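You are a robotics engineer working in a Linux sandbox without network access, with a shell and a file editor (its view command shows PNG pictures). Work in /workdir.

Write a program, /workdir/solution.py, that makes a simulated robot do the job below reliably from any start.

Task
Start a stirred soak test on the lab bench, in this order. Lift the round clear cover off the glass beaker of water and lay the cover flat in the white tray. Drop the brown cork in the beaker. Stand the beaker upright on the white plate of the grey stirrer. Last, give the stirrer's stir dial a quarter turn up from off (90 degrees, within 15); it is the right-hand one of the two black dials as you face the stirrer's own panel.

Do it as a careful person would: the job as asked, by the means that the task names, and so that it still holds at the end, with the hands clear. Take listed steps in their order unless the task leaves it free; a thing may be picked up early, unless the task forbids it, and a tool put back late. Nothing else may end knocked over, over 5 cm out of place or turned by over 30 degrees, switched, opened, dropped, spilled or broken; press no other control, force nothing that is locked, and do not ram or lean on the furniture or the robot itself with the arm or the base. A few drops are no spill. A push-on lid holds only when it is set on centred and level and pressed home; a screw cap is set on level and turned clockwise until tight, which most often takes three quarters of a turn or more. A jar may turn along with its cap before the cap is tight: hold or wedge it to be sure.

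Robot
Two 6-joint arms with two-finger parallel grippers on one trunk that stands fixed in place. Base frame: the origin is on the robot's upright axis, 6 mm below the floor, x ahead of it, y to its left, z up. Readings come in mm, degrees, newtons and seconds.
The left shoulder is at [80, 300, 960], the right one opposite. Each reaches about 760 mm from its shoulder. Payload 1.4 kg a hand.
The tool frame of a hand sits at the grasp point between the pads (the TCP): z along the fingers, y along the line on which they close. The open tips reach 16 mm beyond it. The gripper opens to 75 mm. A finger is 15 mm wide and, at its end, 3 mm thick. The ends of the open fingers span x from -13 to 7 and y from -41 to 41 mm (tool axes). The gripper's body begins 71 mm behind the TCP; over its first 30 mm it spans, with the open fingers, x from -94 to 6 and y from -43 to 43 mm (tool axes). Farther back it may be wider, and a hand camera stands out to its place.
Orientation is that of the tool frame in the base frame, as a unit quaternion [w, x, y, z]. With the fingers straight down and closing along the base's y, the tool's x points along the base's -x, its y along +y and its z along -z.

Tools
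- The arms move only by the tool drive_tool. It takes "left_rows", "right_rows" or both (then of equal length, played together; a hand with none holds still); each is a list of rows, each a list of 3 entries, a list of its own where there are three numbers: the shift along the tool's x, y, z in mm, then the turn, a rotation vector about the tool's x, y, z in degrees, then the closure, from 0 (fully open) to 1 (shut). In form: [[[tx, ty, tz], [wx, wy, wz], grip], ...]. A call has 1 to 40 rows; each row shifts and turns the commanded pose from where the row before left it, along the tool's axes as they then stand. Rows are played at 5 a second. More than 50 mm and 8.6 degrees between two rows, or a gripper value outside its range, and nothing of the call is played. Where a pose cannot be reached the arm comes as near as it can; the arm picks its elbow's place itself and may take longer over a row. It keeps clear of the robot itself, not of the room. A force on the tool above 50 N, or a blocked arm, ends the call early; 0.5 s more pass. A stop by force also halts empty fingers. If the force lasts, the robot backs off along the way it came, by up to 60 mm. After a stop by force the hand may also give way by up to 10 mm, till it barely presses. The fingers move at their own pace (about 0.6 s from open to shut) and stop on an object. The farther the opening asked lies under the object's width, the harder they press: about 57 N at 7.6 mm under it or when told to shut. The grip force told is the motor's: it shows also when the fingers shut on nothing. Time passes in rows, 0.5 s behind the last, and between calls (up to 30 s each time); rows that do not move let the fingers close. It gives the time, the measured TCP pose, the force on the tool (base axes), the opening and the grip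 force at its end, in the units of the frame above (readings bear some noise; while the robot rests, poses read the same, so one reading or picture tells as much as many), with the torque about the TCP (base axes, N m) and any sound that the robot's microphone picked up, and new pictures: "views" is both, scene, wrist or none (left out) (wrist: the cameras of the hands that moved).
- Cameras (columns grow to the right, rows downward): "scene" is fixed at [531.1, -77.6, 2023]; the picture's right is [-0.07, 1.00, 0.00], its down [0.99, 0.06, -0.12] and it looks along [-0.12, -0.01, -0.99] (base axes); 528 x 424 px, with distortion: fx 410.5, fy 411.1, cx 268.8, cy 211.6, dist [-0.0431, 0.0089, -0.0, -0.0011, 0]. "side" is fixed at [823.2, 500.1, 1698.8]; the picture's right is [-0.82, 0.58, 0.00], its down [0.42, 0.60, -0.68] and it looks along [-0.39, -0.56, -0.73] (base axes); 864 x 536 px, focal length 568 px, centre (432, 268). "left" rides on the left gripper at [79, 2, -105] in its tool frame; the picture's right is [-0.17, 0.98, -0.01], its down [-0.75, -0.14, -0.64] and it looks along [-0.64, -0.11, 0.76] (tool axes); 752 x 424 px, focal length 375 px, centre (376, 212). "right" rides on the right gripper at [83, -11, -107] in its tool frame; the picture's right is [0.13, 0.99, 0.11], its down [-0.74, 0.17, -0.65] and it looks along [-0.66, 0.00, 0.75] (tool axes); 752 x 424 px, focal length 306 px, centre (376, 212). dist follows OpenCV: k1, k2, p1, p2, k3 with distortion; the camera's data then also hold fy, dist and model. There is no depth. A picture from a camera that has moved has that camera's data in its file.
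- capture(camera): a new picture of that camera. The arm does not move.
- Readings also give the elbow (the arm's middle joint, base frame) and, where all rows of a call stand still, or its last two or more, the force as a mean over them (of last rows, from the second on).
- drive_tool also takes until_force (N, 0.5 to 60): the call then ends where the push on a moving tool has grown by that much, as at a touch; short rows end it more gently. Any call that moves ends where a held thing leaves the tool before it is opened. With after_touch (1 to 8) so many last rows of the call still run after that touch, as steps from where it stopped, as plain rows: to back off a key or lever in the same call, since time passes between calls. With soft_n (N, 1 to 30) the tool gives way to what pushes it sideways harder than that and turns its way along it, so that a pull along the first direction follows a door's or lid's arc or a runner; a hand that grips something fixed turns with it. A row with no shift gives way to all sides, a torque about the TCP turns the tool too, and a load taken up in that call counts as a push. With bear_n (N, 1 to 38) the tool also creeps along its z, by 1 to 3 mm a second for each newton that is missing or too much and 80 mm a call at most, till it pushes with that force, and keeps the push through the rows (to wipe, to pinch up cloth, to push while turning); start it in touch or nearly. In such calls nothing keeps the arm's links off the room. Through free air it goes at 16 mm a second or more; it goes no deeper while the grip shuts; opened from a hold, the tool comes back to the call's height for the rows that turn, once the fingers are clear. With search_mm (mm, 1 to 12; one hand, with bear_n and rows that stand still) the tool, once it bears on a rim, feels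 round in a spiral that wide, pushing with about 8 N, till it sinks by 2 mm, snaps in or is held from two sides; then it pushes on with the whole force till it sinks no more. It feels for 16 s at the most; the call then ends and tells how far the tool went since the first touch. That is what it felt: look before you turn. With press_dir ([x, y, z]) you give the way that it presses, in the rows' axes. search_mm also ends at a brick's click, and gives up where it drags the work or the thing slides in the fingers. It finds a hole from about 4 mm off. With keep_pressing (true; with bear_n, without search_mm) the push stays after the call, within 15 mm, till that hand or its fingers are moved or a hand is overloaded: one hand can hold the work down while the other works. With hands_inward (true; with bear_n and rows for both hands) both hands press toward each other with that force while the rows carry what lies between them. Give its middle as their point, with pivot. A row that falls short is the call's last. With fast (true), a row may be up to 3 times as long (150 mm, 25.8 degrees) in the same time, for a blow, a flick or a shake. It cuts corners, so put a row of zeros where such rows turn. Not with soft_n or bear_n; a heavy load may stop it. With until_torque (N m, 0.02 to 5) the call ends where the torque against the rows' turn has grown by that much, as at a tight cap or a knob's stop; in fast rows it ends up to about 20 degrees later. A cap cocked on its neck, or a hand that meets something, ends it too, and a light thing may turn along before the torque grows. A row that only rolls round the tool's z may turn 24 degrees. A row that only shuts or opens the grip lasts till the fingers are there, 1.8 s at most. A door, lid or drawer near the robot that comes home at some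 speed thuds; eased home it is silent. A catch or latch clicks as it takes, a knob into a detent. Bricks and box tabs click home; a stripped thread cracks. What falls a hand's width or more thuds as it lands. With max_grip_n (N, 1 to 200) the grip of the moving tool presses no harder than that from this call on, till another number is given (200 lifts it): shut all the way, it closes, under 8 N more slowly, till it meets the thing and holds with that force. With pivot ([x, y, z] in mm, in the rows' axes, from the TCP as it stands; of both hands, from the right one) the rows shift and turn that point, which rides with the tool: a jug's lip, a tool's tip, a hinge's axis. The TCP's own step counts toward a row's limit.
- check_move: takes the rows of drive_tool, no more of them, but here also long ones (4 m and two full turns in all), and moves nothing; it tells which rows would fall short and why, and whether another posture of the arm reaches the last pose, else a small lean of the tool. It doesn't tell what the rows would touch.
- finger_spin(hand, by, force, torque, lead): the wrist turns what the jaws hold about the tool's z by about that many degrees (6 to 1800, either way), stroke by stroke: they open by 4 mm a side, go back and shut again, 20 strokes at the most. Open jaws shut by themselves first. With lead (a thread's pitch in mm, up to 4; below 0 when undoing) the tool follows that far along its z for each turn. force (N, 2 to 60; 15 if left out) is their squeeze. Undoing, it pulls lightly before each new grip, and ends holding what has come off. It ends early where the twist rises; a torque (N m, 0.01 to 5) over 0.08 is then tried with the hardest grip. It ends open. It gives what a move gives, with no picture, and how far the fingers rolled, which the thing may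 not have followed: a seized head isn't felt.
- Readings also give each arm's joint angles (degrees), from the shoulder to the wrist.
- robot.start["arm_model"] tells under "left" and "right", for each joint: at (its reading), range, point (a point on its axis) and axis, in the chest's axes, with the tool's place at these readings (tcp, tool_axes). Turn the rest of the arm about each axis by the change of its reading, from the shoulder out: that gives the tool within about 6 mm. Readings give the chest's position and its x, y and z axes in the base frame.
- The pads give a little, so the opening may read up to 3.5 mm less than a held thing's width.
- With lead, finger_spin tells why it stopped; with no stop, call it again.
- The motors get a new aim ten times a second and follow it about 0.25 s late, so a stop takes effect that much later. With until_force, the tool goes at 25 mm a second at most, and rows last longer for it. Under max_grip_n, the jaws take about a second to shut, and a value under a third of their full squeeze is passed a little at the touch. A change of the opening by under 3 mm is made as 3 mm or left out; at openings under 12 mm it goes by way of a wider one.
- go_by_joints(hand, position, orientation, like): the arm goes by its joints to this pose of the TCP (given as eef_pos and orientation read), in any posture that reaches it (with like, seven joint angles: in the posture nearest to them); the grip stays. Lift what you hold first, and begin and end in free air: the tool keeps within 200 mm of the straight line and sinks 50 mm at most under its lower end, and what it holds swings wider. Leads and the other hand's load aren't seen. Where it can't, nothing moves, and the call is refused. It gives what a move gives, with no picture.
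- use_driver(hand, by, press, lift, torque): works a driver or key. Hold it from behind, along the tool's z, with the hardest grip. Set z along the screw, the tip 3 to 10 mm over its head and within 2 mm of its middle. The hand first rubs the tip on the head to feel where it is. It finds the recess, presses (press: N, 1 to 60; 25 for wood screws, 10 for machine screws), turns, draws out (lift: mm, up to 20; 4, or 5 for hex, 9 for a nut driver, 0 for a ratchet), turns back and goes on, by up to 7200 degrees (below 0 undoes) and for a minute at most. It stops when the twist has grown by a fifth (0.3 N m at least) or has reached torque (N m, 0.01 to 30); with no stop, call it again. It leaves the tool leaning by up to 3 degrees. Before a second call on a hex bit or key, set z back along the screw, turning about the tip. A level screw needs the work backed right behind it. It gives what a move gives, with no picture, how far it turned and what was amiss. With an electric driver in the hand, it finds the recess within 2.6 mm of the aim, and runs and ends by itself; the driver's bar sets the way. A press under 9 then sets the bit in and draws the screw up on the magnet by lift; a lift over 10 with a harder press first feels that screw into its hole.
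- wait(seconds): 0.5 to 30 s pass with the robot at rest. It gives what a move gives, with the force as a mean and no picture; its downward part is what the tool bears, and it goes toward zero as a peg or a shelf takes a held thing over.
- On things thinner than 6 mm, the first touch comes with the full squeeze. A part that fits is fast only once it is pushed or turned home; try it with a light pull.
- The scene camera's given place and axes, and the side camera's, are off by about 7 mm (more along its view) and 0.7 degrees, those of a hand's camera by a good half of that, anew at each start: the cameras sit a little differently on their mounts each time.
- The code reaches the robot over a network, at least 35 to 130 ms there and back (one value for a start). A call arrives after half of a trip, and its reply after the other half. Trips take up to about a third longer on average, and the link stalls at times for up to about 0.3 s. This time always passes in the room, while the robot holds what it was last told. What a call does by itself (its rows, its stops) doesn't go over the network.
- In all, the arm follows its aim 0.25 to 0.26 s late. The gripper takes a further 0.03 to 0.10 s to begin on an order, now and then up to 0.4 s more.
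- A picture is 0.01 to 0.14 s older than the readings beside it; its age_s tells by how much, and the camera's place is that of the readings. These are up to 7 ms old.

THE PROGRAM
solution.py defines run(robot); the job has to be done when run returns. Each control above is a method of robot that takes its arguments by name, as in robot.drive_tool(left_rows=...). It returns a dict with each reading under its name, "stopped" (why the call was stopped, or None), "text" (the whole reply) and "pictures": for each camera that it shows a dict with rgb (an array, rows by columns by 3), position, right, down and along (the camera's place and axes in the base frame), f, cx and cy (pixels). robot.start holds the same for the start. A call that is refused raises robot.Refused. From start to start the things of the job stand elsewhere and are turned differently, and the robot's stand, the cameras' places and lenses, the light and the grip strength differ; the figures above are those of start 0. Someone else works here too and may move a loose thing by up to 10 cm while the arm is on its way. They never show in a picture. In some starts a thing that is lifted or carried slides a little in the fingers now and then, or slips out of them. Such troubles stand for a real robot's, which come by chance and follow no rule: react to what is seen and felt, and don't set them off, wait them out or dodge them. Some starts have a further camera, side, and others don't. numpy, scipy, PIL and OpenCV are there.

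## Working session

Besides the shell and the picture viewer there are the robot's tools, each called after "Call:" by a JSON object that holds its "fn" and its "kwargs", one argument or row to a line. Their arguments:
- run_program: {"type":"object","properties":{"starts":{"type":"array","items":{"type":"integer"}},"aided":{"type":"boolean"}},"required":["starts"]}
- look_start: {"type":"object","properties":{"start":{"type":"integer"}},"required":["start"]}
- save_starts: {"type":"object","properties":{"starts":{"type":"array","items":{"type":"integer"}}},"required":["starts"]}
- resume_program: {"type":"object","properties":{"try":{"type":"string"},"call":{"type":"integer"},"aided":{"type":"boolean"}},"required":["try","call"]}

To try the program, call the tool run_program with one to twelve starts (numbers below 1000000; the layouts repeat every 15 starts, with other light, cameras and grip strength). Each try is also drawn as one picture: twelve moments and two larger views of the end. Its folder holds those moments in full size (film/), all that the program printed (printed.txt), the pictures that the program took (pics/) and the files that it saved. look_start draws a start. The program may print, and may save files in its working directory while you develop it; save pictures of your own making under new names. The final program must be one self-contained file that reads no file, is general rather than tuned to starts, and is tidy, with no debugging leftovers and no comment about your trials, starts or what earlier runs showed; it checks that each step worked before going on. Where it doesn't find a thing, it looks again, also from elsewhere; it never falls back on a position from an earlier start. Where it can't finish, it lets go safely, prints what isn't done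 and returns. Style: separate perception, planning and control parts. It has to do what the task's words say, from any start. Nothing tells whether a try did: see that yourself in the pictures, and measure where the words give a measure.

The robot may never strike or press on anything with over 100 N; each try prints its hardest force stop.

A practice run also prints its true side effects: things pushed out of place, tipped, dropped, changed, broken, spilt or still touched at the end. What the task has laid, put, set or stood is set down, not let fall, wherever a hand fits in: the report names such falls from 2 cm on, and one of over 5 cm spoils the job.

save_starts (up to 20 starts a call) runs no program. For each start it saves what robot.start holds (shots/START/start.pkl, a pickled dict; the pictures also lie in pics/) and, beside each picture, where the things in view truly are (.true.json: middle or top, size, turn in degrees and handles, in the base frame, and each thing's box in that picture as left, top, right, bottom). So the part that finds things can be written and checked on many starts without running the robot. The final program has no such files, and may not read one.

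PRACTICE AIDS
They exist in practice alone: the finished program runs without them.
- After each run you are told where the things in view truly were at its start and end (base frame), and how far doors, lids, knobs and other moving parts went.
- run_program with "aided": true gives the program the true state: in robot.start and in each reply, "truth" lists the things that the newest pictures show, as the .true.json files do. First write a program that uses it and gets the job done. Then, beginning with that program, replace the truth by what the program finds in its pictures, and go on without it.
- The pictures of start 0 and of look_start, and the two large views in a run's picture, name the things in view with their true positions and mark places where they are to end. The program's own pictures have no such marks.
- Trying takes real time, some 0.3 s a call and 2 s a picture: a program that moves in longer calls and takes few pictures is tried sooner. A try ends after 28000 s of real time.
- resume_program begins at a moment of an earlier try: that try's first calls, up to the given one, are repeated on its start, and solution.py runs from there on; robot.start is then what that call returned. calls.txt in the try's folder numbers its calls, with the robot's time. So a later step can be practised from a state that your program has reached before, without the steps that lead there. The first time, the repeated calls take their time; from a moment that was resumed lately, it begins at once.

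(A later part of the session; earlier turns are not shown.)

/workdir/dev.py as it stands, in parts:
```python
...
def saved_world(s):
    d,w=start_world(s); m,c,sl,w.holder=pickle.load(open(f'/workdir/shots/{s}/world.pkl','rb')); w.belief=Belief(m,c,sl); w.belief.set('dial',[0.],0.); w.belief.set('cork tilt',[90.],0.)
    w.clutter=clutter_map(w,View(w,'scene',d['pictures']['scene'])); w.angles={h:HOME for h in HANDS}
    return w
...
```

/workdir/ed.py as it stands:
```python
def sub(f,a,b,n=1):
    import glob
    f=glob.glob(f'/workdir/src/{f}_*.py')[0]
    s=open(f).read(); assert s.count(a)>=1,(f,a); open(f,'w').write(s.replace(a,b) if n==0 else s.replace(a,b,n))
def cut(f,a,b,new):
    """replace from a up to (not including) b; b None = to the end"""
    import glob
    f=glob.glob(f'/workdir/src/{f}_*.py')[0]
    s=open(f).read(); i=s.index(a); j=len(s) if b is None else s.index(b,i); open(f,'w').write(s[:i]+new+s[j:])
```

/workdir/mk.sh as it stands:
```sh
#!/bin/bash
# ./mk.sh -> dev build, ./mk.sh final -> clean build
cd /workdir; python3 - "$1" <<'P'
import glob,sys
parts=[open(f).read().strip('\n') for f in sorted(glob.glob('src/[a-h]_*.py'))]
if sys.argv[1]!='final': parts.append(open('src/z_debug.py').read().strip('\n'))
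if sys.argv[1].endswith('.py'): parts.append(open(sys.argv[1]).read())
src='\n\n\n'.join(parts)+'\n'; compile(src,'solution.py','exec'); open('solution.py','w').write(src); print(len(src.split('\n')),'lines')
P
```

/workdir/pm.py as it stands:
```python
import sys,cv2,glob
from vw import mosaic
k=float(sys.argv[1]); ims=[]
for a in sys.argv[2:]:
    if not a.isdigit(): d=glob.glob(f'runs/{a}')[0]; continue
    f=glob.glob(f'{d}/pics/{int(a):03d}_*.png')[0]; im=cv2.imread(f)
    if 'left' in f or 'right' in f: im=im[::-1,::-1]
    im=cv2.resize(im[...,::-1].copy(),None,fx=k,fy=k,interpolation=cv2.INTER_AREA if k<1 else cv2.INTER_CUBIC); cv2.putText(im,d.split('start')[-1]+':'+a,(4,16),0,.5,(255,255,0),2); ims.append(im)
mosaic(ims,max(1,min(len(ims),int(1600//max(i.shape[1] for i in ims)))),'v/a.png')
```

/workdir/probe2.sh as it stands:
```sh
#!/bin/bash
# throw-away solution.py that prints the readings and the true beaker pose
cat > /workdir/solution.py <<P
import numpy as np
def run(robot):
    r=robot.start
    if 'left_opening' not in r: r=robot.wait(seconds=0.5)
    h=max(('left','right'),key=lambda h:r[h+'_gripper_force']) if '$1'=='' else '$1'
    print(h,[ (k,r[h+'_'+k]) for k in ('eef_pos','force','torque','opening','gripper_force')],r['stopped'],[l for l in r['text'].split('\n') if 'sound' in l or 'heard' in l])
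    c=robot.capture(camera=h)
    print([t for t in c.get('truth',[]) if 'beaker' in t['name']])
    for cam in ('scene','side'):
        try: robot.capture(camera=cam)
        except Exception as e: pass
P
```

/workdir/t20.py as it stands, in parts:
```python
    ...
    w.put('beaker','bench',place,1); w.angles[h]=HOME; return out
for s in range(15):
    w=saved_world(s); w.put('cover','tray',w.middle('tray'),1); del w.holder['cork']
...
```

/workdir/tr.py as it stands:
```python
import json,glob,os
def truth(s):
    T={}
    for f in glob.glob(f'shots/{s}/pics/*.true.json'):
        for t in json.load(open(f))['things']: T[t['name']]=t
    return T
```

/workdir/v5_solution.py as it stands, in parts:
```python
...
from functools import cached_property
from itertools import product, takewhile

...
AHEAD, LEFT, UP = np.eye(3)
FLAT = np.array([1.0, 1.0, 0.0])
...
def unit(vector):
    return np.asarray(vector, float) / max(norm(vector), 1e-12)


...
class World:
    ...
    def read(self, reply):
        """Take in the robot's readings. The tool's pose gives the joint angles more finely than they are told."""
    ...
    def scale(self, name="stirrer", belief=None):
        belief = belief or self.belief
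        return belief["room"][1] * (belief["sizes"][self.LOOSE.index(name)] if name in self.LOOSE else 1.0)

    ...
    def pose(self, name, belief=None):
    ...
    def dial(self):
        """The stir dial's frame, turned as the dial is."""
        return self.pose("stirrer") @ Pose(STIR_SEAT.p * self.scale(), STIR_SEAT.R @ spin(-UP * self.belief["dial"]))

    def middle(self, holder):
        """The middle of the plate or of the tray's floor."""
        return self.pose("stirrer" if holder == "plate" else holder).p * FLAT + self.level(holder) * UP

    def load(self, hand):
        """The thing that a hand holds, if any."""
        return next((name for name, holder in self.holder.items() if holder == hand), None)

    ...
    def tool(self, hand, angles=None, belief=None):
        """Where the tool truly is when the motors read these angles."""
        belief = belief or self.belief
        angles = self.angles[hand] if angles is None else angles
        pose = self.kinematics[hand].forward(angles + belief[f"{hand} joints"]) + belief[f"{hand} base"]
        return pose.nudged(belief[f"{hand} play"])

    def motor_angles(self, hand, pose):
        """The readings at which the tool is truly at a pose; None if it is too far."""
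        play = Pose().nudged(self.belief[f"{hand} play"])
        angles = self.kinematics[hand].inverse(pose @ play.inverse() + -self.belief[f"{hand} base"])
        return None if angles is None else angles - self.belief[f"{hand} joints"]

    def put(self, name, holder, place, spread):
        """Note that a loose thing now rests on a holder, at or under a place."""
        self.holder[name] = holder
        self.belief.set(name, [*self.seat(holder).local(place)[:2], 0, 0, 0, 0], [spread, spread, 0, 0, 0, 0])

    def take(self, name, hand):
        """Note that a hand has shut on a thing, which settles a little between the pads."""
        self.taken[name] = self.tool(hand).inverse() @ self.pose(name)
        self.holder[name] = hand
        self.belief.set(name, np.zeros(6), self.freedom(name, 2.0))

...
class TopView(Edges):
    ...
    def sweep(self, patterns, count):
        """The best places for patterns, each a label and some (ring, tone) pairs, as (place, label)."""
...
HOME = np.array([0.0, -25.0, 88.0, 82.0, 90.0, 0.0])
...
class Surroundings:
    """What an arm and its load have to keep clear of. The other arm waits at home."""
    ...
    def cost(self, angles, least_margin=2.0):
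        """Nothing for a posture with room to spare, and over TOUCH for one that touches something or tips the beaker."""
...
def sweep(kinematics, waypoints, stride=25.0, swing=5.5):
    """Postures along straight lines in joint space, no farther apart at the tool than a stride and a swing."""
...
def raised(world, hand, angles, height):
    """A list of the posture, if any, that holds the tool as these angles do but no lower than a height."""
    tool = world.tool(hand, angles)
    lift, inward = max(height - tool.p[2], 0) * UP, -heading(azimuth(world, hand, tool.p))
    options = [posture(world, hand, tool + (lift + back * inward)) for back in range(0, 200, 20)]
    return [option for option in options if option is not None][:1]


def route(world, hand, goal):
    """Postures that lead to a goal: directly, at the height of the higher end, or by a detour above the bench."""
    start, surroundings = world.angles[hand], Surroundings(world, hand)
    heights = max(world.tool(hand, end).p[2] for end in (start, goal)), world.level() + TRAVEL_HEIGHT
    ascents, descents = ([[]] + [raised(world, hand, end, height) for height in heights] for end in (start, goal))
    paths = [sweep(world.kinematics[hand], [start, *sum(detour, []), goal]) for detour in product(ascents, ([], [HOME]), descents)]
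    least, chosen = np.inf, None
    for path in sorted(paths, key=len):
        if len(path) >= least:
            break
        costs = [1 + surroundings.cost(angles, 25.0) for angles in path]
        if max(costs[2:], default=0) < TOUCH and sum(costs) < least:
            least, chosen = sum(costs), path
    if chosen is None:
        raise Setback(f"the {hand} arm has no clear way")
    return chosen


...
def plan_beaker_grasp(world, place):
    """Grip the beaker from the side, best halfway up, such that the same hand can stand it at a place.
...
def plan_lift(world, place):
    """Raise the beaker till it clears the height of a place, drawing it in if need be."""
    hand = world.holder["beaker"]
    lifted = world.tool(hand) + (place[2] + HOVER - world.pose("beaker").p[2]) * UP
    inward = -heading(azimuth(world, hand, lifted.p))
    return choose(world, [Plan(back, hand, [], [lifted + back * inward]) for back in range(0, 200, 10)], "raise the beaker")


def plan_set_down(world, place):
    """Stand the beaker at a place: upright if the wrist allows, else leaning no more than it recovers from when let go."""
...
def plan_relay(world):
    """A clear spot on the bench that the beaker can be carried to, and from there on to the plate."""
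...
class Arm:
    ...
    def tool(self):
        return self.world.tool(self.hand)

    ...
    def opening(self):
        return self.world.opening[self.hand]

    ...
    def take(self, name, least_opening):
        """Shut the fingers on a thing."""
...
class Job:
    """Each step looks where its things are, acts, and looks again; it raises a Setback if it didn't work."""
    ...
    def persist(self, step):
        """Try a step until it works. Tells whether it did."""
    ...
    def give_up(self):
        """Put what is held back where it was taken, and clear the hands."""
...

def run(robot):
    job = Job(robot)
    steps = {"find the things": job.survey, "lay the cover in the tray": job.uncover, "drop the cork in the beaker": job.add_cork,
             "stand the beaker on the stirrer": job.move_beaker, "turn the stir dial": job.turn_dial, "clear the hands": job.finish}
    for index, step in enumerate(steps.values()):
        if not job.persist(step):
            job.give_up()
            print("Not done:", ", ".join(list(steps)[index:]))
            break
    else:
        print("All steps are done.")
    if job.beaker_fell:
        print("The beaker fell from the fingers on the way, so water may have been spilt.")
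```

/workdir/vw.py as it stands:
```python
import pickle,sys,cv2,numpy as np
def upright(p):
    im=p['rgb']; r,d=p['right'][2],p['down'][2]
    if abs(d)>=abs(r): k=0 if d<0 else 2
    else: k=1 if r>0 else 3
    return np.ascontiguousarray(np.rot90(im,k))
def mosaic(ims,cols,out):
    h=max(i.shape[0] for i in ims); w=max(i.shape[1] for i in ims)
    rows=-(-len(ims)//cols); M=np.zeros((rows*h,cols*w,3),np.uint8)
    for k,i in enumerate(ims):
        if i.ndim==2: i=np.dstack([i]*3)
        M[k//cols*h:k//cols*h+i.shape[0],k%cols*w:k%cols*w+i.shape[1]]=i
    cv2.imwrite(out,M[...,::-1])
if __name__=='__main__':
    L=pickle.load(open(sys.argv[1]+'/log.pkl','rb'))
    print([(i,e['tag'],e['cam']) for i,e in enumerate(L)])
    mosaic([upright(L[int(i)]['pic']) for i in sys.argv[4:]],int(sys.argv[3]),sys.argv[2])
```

```bash
cd /workdir && ls runs/054_start191/pics | grep png | head -60 | tr '\n' ' '; awk '{printf "%s:%s%s ", $1, $2, substr($4,1,1)}' runs/054_start191/calls.txt | cut -c1-1200
```

```text
000_left.png 000_right.png 000_scene.png 000_side.png 009_scene.png 010_side.png 011_scene.png 012_side.png 013_left.png 014_right.png 017_right.png 020_scene.png 021_side.png 022_right.png 026_right.png 028_right.png 040_right.png 043_right.png 051_right.png 056_left.png 060_left.png 063_left.png 070_left.png 073_left.png 084_scene.png 085_side.png 086_right.png 087_scene.png 088_side.png 092_right.png 094_right.png 102_right.png 103_scene.png 104_side.png 110_right.png 112_right.png 121_scene.png 122_side.png 123_left.png 124_right.png 128_scene.png 129_side.png 130_right.png 134_scene.png 135_side.png 136_right.png 142_scene.png 143_side.png 144_left.png 147_scene.png 148_side.png 149_left.png 155_scene.png 156_side.png 157_right.png 164_scene.png 165_side.png 166_left.png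 167_right.png 171_scene.png 1:2.2d 2:4.6d 3:5.3g 4:7.6d 5:10.1d 6:10.8g 7:10.9c 8:10.9c 9:12.1c 10:12.2c 11:12.5c 12:12.9c 13:41.1d 14:41.1c 15:43.8d 16:45.2d 17:45.2c 18:45.4c 19:45.6c 20:49.9d 21:55.7d 22:55.7c 23:58.7d 24:58.7c 25:60.9d 26:62.1d 27:63.0d 28:64.0d 29:65.0d 30:65.9d 31:66.9d 32:68.4d 33:70.1d 34:70.2c 35:74.6d 36:74.7c 37:78.9d 38:79.9d 39:81.4d 40:83.3d 41:85.6d 42:85.7c 43:91.5d 44:92.5g 45:96.5d 46:96.5c 47:98.9d 48:101.5d 49:101.5c 50:104.0d 51:104.1c 52:106.3d 53:107.4d 54:108.4d 55:110.1d 56:112.9d 57:112.9c 58:119.3d 59:119.3c 60:122.9d 61:124.0d 62:126.0d 63:128.2d 64:134.6d 65:135.3g 66:139.2d 67:141.3d 68:141.4c 69:141.5c 70:141.7c 71:142.5c 72:142.6c 73:156.4d 74:158.2d 75:158.3c 76:161.2d 77:161.3c 78:163.5d 79:164.4d 80:165.4d 81:166.8d 82:167.9d 83:168.9d 84:168.9c 85:169.9c 86:170.0c 87:175.2d 88:177.2d 89:178.8d 90:180.0d 91:180.1c 92:181.7d 93:181.7c 94:185.9d 95:187.5d 96:188.9d 97:191.0d 98:195.1d 99:195.8g 100:197.6d 101:197.6c 102:197.7c 103:197.9c 104:198.3c 105:221.6d 106:222.9d 107:223.0c 108:223.1c 109:223.3c 110:235.4d 111:236.8d 112:236.8c 113:236.9c 114:237.1c 115:251.5d 116:252.2g 117:255.7d 118:257.0d 119:257.1c 120:257.2c 121:257.4c 122:268.8d 123:270.2d 124:27
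```

View /workdir/runs/054_start191/film.png

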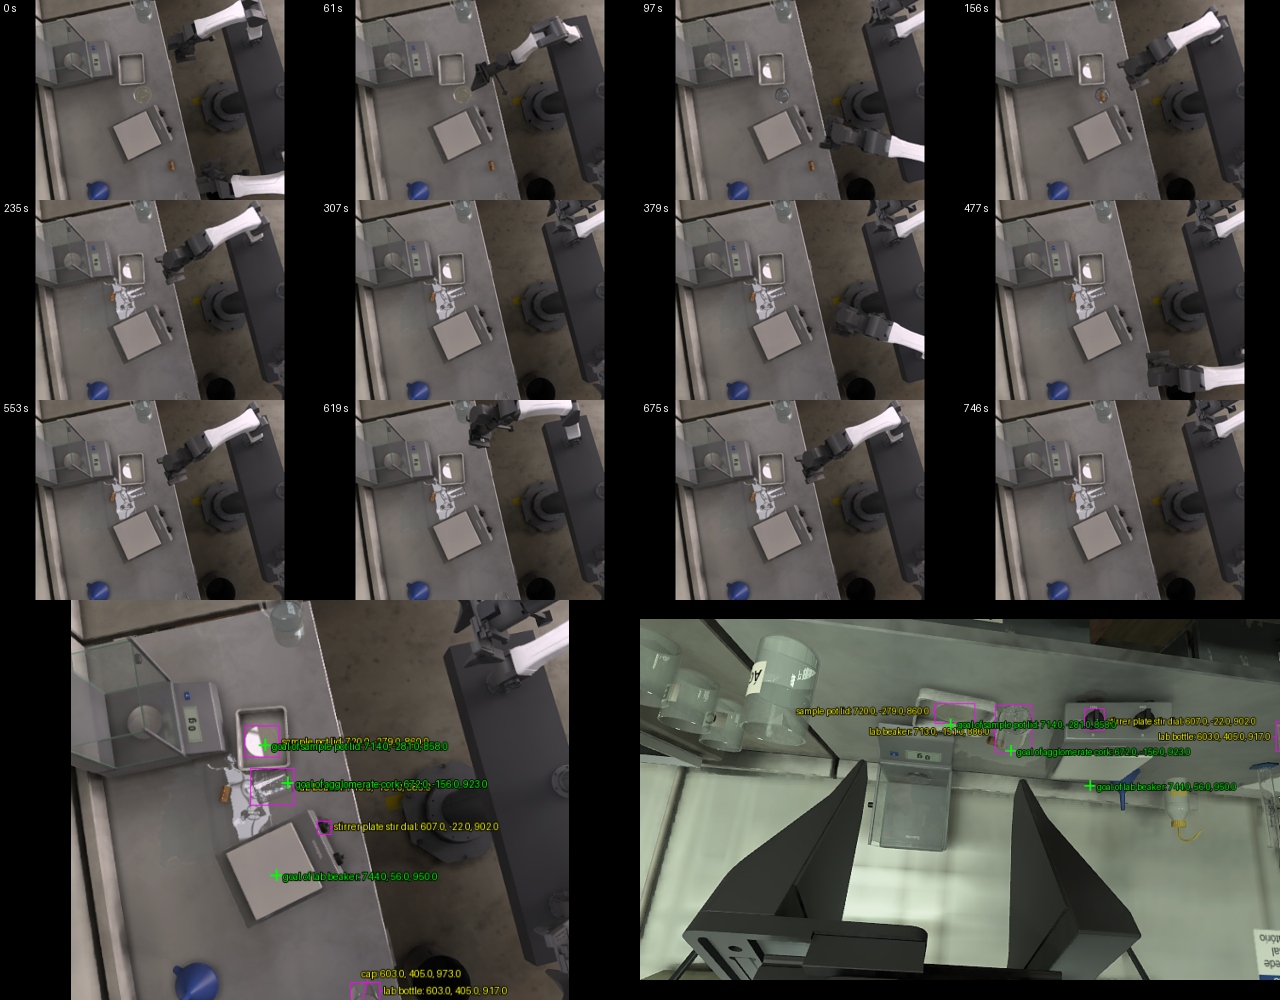

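```bash
cd /workdir && ./probe2.sh right
```

```text
(no output)
```

Call:
{"fn": "resume_program", "kwargs": {
  "try": "054_start191",
  "call": 94,
  "aided": true
}}

```text
start 191: the program ran to its end; ended at 186 s after 3 calls; force stops 0; side effects: beaker tipped; spilled 53 ml or g; something was spilt; picture: runs/055_start191/film.png
truly, at the start (base frame, mm): sample pot lid middle [680.0, -127.0, 948.0], turned -169.0 degrees; white weighing tray top [714.0, -281.0, 858.0], turned 82.0 degrees; agglomerate cork middle [618.0, 242.0, 865.0], turned 180.0 degrees; lab beaker middle [681.0, -126.0, 900.0], turned -169.0 degrees; plate top [744.0, 56.0, 950.0], turned -77.0 degrees; stirrer plate stir dial middle [607.0, -22.0, 902.0], turned to 0.0 degrees (shut 0.0, open 180.0); lab bottle middle [603.0, 405.0, 917.0], turned -114.0 degrees; cap middle [603.0, 405.0, 973.0], turned -114.0 degrees; stirrer plate heat dial middle [587.0, 63.0, 902.0], turned to 270.0 degrees (shut 270.0, open 0.0); weighing tray middle [714.0, -281.0, 868.0], turned 82.0 degrees; wet bench left drawer middle [687.0, 333.0, 745.0], slid to 0.0 (shut 0.0, open 319.0); wet bench right drawer middle [686.0, -273.0, 745.0], slid to -0.0 (shut 0.0, open 319.0); water jug middle [600.0, -575.0, 929.0], turned -37.0 degrees; sponge middle [642.0, 589.0, 870.0]; stirrer plate middle [729.0, 52.0, 902.0], turned -77.0 degrees
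truly, at the end (base frame, mm): sample pot lid middle [720.0, -279.0, 860.0], turned 177.0 degrees; white weighing tray top [714.0, -281.0, 858.0], turned 82.0 degrees; lab beaker middle [705.0, -107.0, 888.0], turned 100.0 degrees; plate top [744.0, 56.0, 950.0], turned -77.0 degrees; stirrer plate stir dial middle [607.0, -22.0, 902.0], turned to 0.0 degrees (shut 0.0, open 180.0); weighing tray middle [714.0, -281.0, 868.0], turned 82.0 degrees; stirrer plate heat dial middle [587.0, 63.0, 902.0], turned to 270.0 degrees (shut 270.0, open 0.0); stirrer plate middle [729.0, 52.0, 902.0], turned -77.0 degrees; wet bench right drawer middle [686.0, -273.0, 745.0], slid to -0.0 (shut 0.0, open 319.0); lab balance tare button middle [878.0, -423.0, 913.0], slid to -0.0 (shut 0.0, open 2.0); cap middle [603.0, 405.0, 973.0], turned -114.0 degrees; balance pan middle [982.0, -362.0, 944.0], turned -86.0 degrees; water jug middle [600.0, -575.0, 929.0], turned -37.0 degrees; lab bottle middle [603.0, 405.0, 917.0], turned -114.0 degrees
truly, parts that move: stirrer plate stir dial turns from 0 (shut) to 180 (open) degrees: 0 at the start, 0 to 0 on the way, 0 at the end; stirrer plate heat dial turns from 270 (shut) to 0 (open) degrees: 270 at the start, 270 to 270 on the way, 270 at the end; wet bench left drawer slides from 0 (shut) to 319 (open) mm: 0 at the start, 0 to 0 on the way, 0 at the end; wet bench right drawer slides from 0 (shut) to 319 (open) mm: -0 at the start, -0 to -0 on the way, -0 at the end; lab balance tare button slides from 0 (shut) to 2 (open) mm: -0 at the start, -0 to -0 on the way, -0 at the end; lab balance side door slides from 0 (shut) to 104 (open) mm: 0 at the start, 0 to 0 on the way, 0 at the end
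right [('eef_pos', [648.2, -163.1, 1024.4]), ('force', [0.2, 0.6, -0.7]), ('torque', [-0.02, 0.0, 0.02]), ('opening', 0.0), ('gripper_force', 43.3)] stopped in row 13 (right hand): the held thing left the tool; the commanded pose is now the measured one []
[{'name': 'lab beaker', 'centre': [705.0, -104.0, 888.0], 'size': [72.0, 68.0, 91.0], 'yaw': 100.0, 'tilt': 89, 'foot_top_z': [845.0, 932.0]}]
```

```bash
cd /workdir && ./mk.sh final; a=($(ls -d runs/*_start191 | tail -1 | cut -d/ -f2)); python3 pm.py 0.7 054_start191 102 110 112 ${a[0]} $(ls runs/${a[0]}/pics | grep png | cut -c1-3); for n in 102 110 112; do python3 -c "
import json;d=json.load(open('runs/054_start191/pics/${n}_right.json'));print({k:d[k] for k in d if k in ('position','along')})"; done
```

```text
1878 lines
{'position': [564.1, -190.8, 892.6], 'along': [0.8479, 0.5282, 0.0453]}
{'position': [563.3, -190.6, 909.0], 'along': [0.849, 0.5266, 0.0437]}
{'position': [563.7, -190.8, 916.0], 'along': [0.849, 0.5268, 0.0427]}
```

View /workdir/v/a.png

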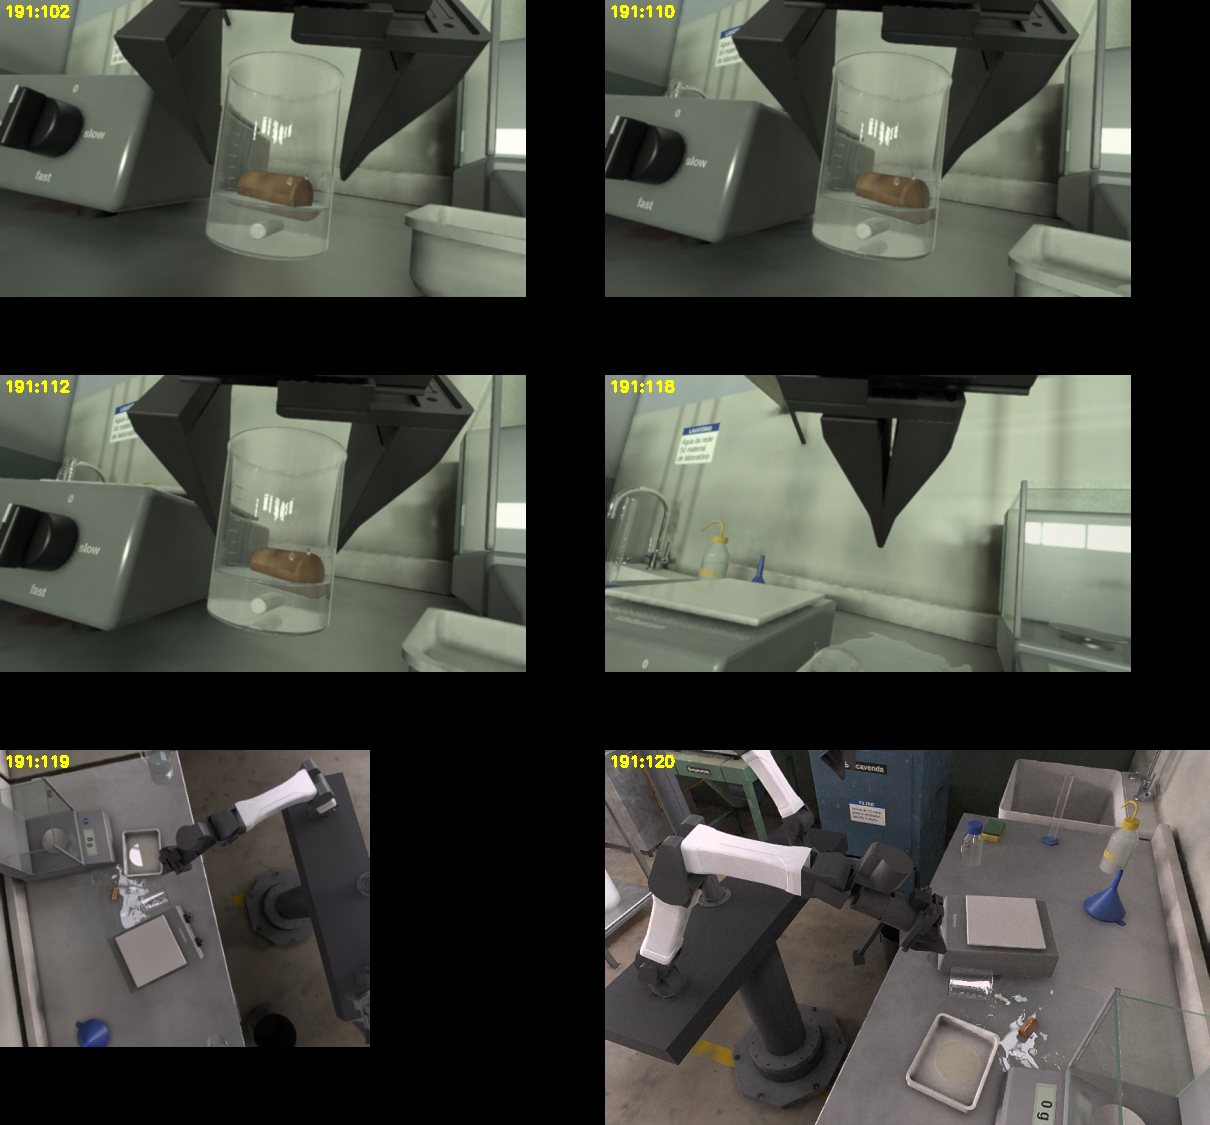

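```bash
cd /workdir; sed 's/for s in range(15)/for s in (0,11)/; s/if not can_carry(w,w.middle(.plate.)):/if True:/' t20.py > t23.py; ./mk.sh >/dev/null; python3 t23.py; ./mk.sh final
```

```text
0 relay r lift c0 in0 edge205 n1 | slid0 c0 n6 top30 low25 worst0 | slid48 c0 n8 top31 low1 worst49
0  l lift c0 in0 edge81 n5 | slid0 c46 n10 top27 low25 worst0 | slid48 c186 n12 top29 low-5 worst0
11 relay r lift c0 in0 edge170 n1 | slid0 c0 n17 top193 low25 worst3 | slid48 c0 n15 top145 low1 worst51
11  l lift c0 in0 edge70 n5 | slid0 c28 n13 top96 low25 worst3 | slid48 c18 n12 top28 low1 worst0
1878 lines
```

```bash
cd /workdir && cat > t24.py <<'P'
from dev import *
def show(w,h,goal):
    start,S=w.angles[h],Surroundings(w,h); print(' from',w.tool(h).p,'to',w.tool(h,goal).p)
    for up in (0,15,30,50,80,170):
        z=max(w.tool(h,e).p[2] for e in (start,goal))+up
        for a,b in ((1,1),(1,0),(0,1)):
            path=sweep(w.kinematics[h],[start,*raised(w,h,start,z)*a,*raised(w,h,goal,z)*b,goal]); c=[1+S.cost(q,25.) for q in path]
            print('  ',up,a,b,len(path),round(sum(c)),np.round(c).astype(int))
            if up==0: break
def carry(w,place,tag):
    p=plan_beaker_grasp(w,place); h=p.hand; w.angles=dict(w.angles); w.opening=dict(w.opening)
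    w.angles[h]=w.motor_angles(h,p.poses[0]); w.opening[h]=70*w.scale('beaker'); w.take('beaker',h)
    w.angles[h]=w.motor_angles(h,p.poses[0]+18*UP)
    l=plan_lift(w,place); w.angles[h]=w.motor_angles(h,l.poses[0])
    s=plan_set_down(w,place); print(tag,h); show(w,h,w.motor_angles(h,s.stops[0]))
    w.put('beaker','bench',place,1); w.angles[h]=HOME
w=saved_world(11); w.put('cover','tray',w.middle('tray'),1); del w.holder['cork']
carry(w,plan_relay(w),'relay'); carry(w,w.middle('plate'),'plate')
P
./mk.sh >/dev/null; python3 t24.py; ./mk.sh final
```

```text
relay right
 from [ 676.27 -130.9   922.62] to [ 576.16 -110.62  922.61]
   0 1 1 7 106 [ 2 13 34 32 22  1  1]
   15 1 1 7 92 [ 2 12 29 31 16  1  1]
   15 1 0 6 100 [ 2 12 30 32 23  1]
   15 0 1 6 93 [13 29 32 17  1  1]
   30 1 1 9 70 [ 1  1  5 24 24 12  1  1  1]
   30 1 0 7 97 [ 1  1  7 31 32 23  1]
   30 0 1 7 83 [12 29 26 12  1  1  1]
   50 1 1 11 41 [ 1  1  1  1 10 16  6  1  1  1  1]
   50 1 0 9 87 [ 1  1  1  3 16 28 21 16  1]
   50 0 1 8 71 [12 27 20  7  1  1  1  1]
   80 1 1 13 13 [1 1 1 1 1 1 1 1 1 1 1 1 1]
   80 1 0 11 84 [ 1  1  1  1  1  3 13 30 19 13  1]
   80 0 1 10 67 [11 16 19 14  1  1  1  1  1  1]
   170 1 1 19 27 [1 1 1 1 1 1 1 1 1 1 1 1 1 1 1 3 4 3 1]
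   170 1 0 17 60 [ 1  1  1  1  1  1  1  1  1  1  1  1  3 13 24  5  1]
   170 0 1 17 37 [4 6 5 1 1 1 1 1 1 1 1 1 1 3 4 3 1]
plate left
 from [ 575.96 -107.53 1017.21] to [ 726.14   62.57 1017.2 ]
   0 1 1 12 4418 [   1    1    1    1    9   24 1075 1074 1114 1109    4    4]
   15 1 1 12 174 [ 1  1  1  1  1  1 14 16 69 61  4  4]
   15 1 0 11 1305 [   1    1    1    1    4    2   42   49   98 1101    4]
   15 0 1 11 226 [ 1  1  1  9  3 32 29 77 64  4  4]
   30 1 1 14 44 [ 1  1  1  1  1  1  1  1  6  9 11  1  5  4]
   30 1 0 12 243 [ 1  1  1  1  1  1  1 21 31 86 94  4]
   30 0 1 12 77 [ 1  1  1  1  2  8  9 26 18  1  5  4]
   50 1 1 16 20 [1 1 1 1 1 1 1 1 1 1 1 1 1 1 2 4]
   50 1 0 14 215 [ 1  1  1  1  1  1  1  1  2  7 22 91 81  4]
   50 0 1 13 17 [1 1 1 1 1 1 1 1 1 1 1 2 4]
   80 1 1 18 23 [1 1 1 1 1 1 1 1 1 1 1 1 1 1 1 1 2 4]
   80 1 0 15 171 [ 1  1  1  1  1  1  1  1  1  1  1 11 74 71  4]
   80 0 1 15 20 [1 1 1 1 1 1 1 1 1 1 1 1 1 2 4]
   170 1 1 25 29 [1 1 1 1 1 1 1 1 1 1 1 1 1 1 1 1 1 1 1 1 1 1 1 1 4]
   170 1 0 20 85 [ 1  1  1  1  1  1  1  1  1  1  1  1  1  1  1  1  1 14 49  4]
   170 0 1 20 24 [1 1 1 1 1 1 1 1 1 1 1 1 1 1 1 1 1 1 1 4]
1878 lines
```

```bash
cd /workdir && python3 - <<'P'
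from ed import *
sub('e','''    """Postures that lead to a goal: directly, at the height of the higher end, or by a detour above the bench."""
''','''    """Postures that lead to a goal: directly, at the height of the higher end, or by a detour above the bench.

    The open beaker may also go round things instead of over them, with the arm's base turning first or last.
    """
''')
sub('e','''    paths = [sweep(world.kinematics[hand], [start, *sum(detour, []), goal]) for detour in product(ascents, ([], [HOME]), descents)]
''','''    detours = [sum(parts, []) for parts in product(ascents, ([], [HOME]), descents)]
    if world.load(hand) == "beaker":
        detours += [[np.r_[goal[0], start[1:]]], [np.r_[start[0], goal[1:]]]]
    paths = [sweep(world.kinematics[hand], [start, *detour, goal]) for detour in detours]
''')
sub('a','from itertools import product, takewhile','from itertools import dropwhile, product, takewhile')
cut('g','def run(robot):',None,'''def run(robot):
    job = Job(robot)
    steps = {"find the things": job.survey, "lay the cover in the tray": job.uncover, "drop the cork in the beaker": job.add_cork,
             "stand the beaker on the stirrer": job.move_beaker, "turn the stir dial": job.turn_dial}
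    undone = list(dropwhile(lambda name: job.persist(steps[name]), steps))
    if undone or not job.persist(job.finish):
        job.give_up()
    if not all(arm.parked for arm in job.arms.values()):
        undone.append("clear the hands")
    print(f"Not done: {', '.join(undone)}." if undone else "All steps are done.")
    if job.beaker_fell:
        print("The beaker fell from the fingers on the way, so water may have been spilt.")
''')
P
./mk.sh; python3 t20.py; ./mk.sh final
```

```text
1965 lines
0  l lift c69 in50 edge162 n5 | slid0 c14 n8 top25 low25 worst0 | slid48 c59 n11 top25 low-6 worst0
1  r lift c5 in0 edge181 n5 | slid0 c63 n12 top81 low25 worst20 | slid48 c191 n10 top33 low-4 worst13
2  l lift c0 in0 edge175 n5 | slid0 c0 n8 top25 low24 worst0 | slid48 c0 n10 top25 low1 worst0
3  r lift c4 in0 edge209 n5 | slid0 c5 n8 top31 low25 worst0 | slid48 c78 n9 top27 low-2 worst1
4  l lift c0 in0 edge164 n5 | slid0 c0 n8 top25 low22 worst0 | slid48 c0 n10 top25 low1 worst0
5  r lift c0 in0 edge184 n5 | slid0 c9 n8 top32 low25 worst5 | slid48 c15 n10 top33 low1 worst3
6  l lift c48 in30 edge166 n5 | slid0 c20 n8 top25 low25 worst0 | slid48 c166 n11 top29 low-6 worst0
7  l lift c56 in40 edge158 n5 | slid0 c0 n9 top25 low24 worst0 | slid48 c29 n11 top25 low-6 worst0
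8  r lift c0 in0 edge163 n5 | slid0 c0 n8 top36 low25 worst0 | slid48 c0 n11 top38 low1 worst0
9  l lift c55 in40 edge144 n5 | slid0 c48 n12 top59 low25 worst20 | slid48 c199 n12 top29 low-6 worst13
10  l lift c30 in20 edge166 n5 | slid0 c2 n8 top25 low22 worst0 | slid48 c22 n12 top43 low-6 worst0
11 relay r lift c0 in0 edge170 n1 | slid0 c0 n17 top193 low25 worst3 | slid48 c0 n15 top145 low1 worst51
11  l lift c0 in0 edge70 n5 | slid0 c28 n13 top96 low25 worst3 | slid48 c18 n12 top28 low1 worst0
12  l lift c22 in10 edge169 n5 | slid0 c0 n8 top25 low23 worst0 | slid48 c0 n11 top25 low-7 worst0
13  l lift c38 in20 edge162 n5 | slid0 c0 n8 top25 low25 worst0 | slid48 c12 n11 top25 low-6 worst0
14  r lift c0 in0 edge187 n5 | slid0 c0 n8 top33 low25 worst0 | slid48 c5 n10 top34 low1 worst0
1883 lines
```

```bash
cd /workdir && python3 - <<'P'
s=open('t24.py').read()
a=s.index('    for up in'); b=s.index('def carry')
s=s[:a]+'''    print(start,goal,w.pose('stirrer').p,w.dial().p,w.pose('tray').p)
    for mid in (np.r_[goal[0],start[1:]],np.r_[start[0],goal[1:]],np.r_[start[0],goal[1:4],start[4:]],w.motor_angles(h,w.tool(h)+-60*unit(FLAT*w.tool(h).R[:,2]))):
        path=sweep(w.kinematics[h],[start,mid,goal]); c=[1+S.cost(q,25.) for q in path]; print('  ',w.tool(h,mid).p,len(path),round(sum(c)),np.round(c).astype(int))
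'''+s[b:]
open('t24.py','w').write(s)
P
./mk.sh >/dev/null; python3 t24.py; ./mk.sh final
```

```text
relay right
 from [ 676.27 -130.9   922.62] to [ 576.16 -110.62  922.61]
[13.2  48.54 64.49 11.58 79.92 -6.89] [20.15 27.86 99.23 -3.09 90.01  0.  ] [743.6   53.98 848.12] [615.63 -22.2  894.34] [ 713.18 -280.4   848.12]
   [651.27 -57.58 922.62] 9 7232 [  31 1126 1223 1242 1243 1235 1107   25    1]
   [ 595.29 -174.46  922.61] 8 190 [18 40 61 54 13  4  1  1]
   [ 588.66 -151.45  923.8 ] 7 84 [15 21 27 16  3  1  1]
   [ 622.03 -156.58  922.62] 6 112 [14 34 54  5  4  1]
plate left
 from [ 575.96 -107.53 1017.21] to [ 726.14   62.57 1017.2 ]
[ 41.51  39.09  81.86 -23.77 103.15   1.64] [11.6  60.22 43.23 -4.58 52.14 -5.47] [743.6   53.98 848.12] [615.63 -22.2  894.34] [ 713.18 -280.4   848.12]
   [ 710.47  203.92 1017.21] 24 56 [ 1  1  1  1  1  1  8  4  2 18  2  1  1  1  1  1  1  1  1  1  1  1  1  4]
   [ 519.06 -237.86 1017.2 ] 25 5795 [   1    1    1    1    1    1    1    1    1    1    1    1    1    1    4   21   14   58 1092 1091 1101 1140 1178   77    4]
   [ 629.66 -155.05 1012.66] 14 4603 [   1    1    1    1    1    1   16   16   76 1099 1104 1159 1122    4]
   [ 523.17  -79.04 1017.24] 14 2304 [   1    1    1    1    1    1    1    1   13   34   57 1091 1097    4]
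1883 lines
```

```bash
cd /workdir && ls && diff -r src src_v5; cat mk.sh; wc -l src/* solution.py
```

```text
cal.py
cal2.py
cal3.py
cal4.py
cal5.py
cal6.py
cal7.py
cams.pkl
dev.py
dry.py
e1.py
e2.py
e3.py
ed.py
ev.py
fm.py
held.py
inj_lift.py
inj_move.py
inj_resume.py
inj_slip.py
inj_split.py
inj_stand.py
inj_stuck.py
inj_wedge.py
lg.sh
mk.sh
ov.py
pics
pm.py
probe.sh
probe2.sh
probe3.sh
probe4.sh
r162.py
r162b.py
r162c.py
runs
sh.pkl
shots
solution.py
src
src_bak_1246
src_v3
src_v4
src_v5
start0
t1.py
t10.py
t11.py
t12.py
t13.py
t14.py
t15.py
t16.py
t17.py
t18.py
t19.py
t2.py
t20.py
t21.py
t22.py
t23.py
t24.py
t25.py
t26.py
t3.py
t4.py
t5.py
t6.py
t7.py
t8.py
t9.py
tr.py
v
v1_solution.py
v2_solution.py
v3_solution.py
v4_solution.py
v5_solution.py
vw.py
diff -r src/a_geom.py src_v5/a_geom.py
10c10
< from itertools import dropwhile, product, takewhile
---
> from itertools import product, takewhile
diff -r src/e_plan.py src_v5/e_plan.py
133,136c133
<     """Postures that lead to a goal: directly, at the height of the higher end, or by a detour above the bench.
< 
<     The open beaker may also go round things instead of over them, with the arm's base turning first or last.
<     """
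---
>     """Postures that lead to a goal: directly, at the height of the higher end, or by a detour above the bench."""
140,143c137
<     detours = [sum(parts, []) for parts in product(ascents, ([], [HOME]), descents)]
<     if world.load(hand) == "beaker":
<         detours += [[np.r_[goal[0], start[1:]]], [np.r_[start[0], goal[1:]]]]
<     paths = [sweep(world.kinematics[hand], [start, *detour, goal]) for detour in detours]
---
>     paths = [sweep(world.kinematics[hand], [start, *sum(detour, []), goal]) for detour in product(ascents, ([], [HOME]), descents)]
diff -r src/g_job.py src_v5/g_job.py
268,274c268,275
<              "stand the beaker on the stirrer": job.move_beaker, "turn the stir dial": job.turn_dial}
<     undone = list(dropwhile(lambda name: job.persist(steps[name]), steps))
<     if undone or not job.persist(job.finish):
<         job.give_up()
<     if not all(arm.parked for arm in job.arms.values()):
<         undone.append("clear the hands")
<     print(f"Not done: {', '.join(undone)}." if undone else "All steps are done.")
---
>              "stand the beaker on the stirrer": job.move_beaker, "turn the stir dial": job.turn_dial, "clear the hands": job.finish}
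>     for index, step in enumerate(steps.values()):
>         if not job.persist(step):
>             job.give_up()
>             print("Not done:", ", ".join(list(steps)[index:]))
>             break
>     else:
>         print("All steps are done.")
#!/bin/bash
# ./mk.sh -> dev build, ./mk.sh final -> clean build
cd /workdir; python3 - "$1" <<'P'
import glob,sys
parts=[open(f).read().strip('\n') for f in sorted(glob.glob('src/[a-h]_*.py'))]
if sys.argv[1]!='final': parts.append(open('src/z_debug.py').read().strip('\n'))
if sys.argv[1].endswith('.py'): parts.append(open(sys.argv[1]).read())
src='\n\n\n'.join(parts)+'\n'; compile(src,'solution.py','exec'); open('solution.py','w').write(src); print(len(src.split('\n')),'lines')
P
   207 src/a_geom.py
   250 src/b_fit.py
   341 src/c_world.py
   291 src/d_find.py
   350 src/e_plan.py
   157 src/f_control.py
   276 src/g_job.py
    69 src/kin.py
    21 src/x1.py
    38 src/x2.py
    13 src/x3.py
    44 src/xarm.py
    82 src/z_debug.py
  1882 solution.py
  4021 total
```

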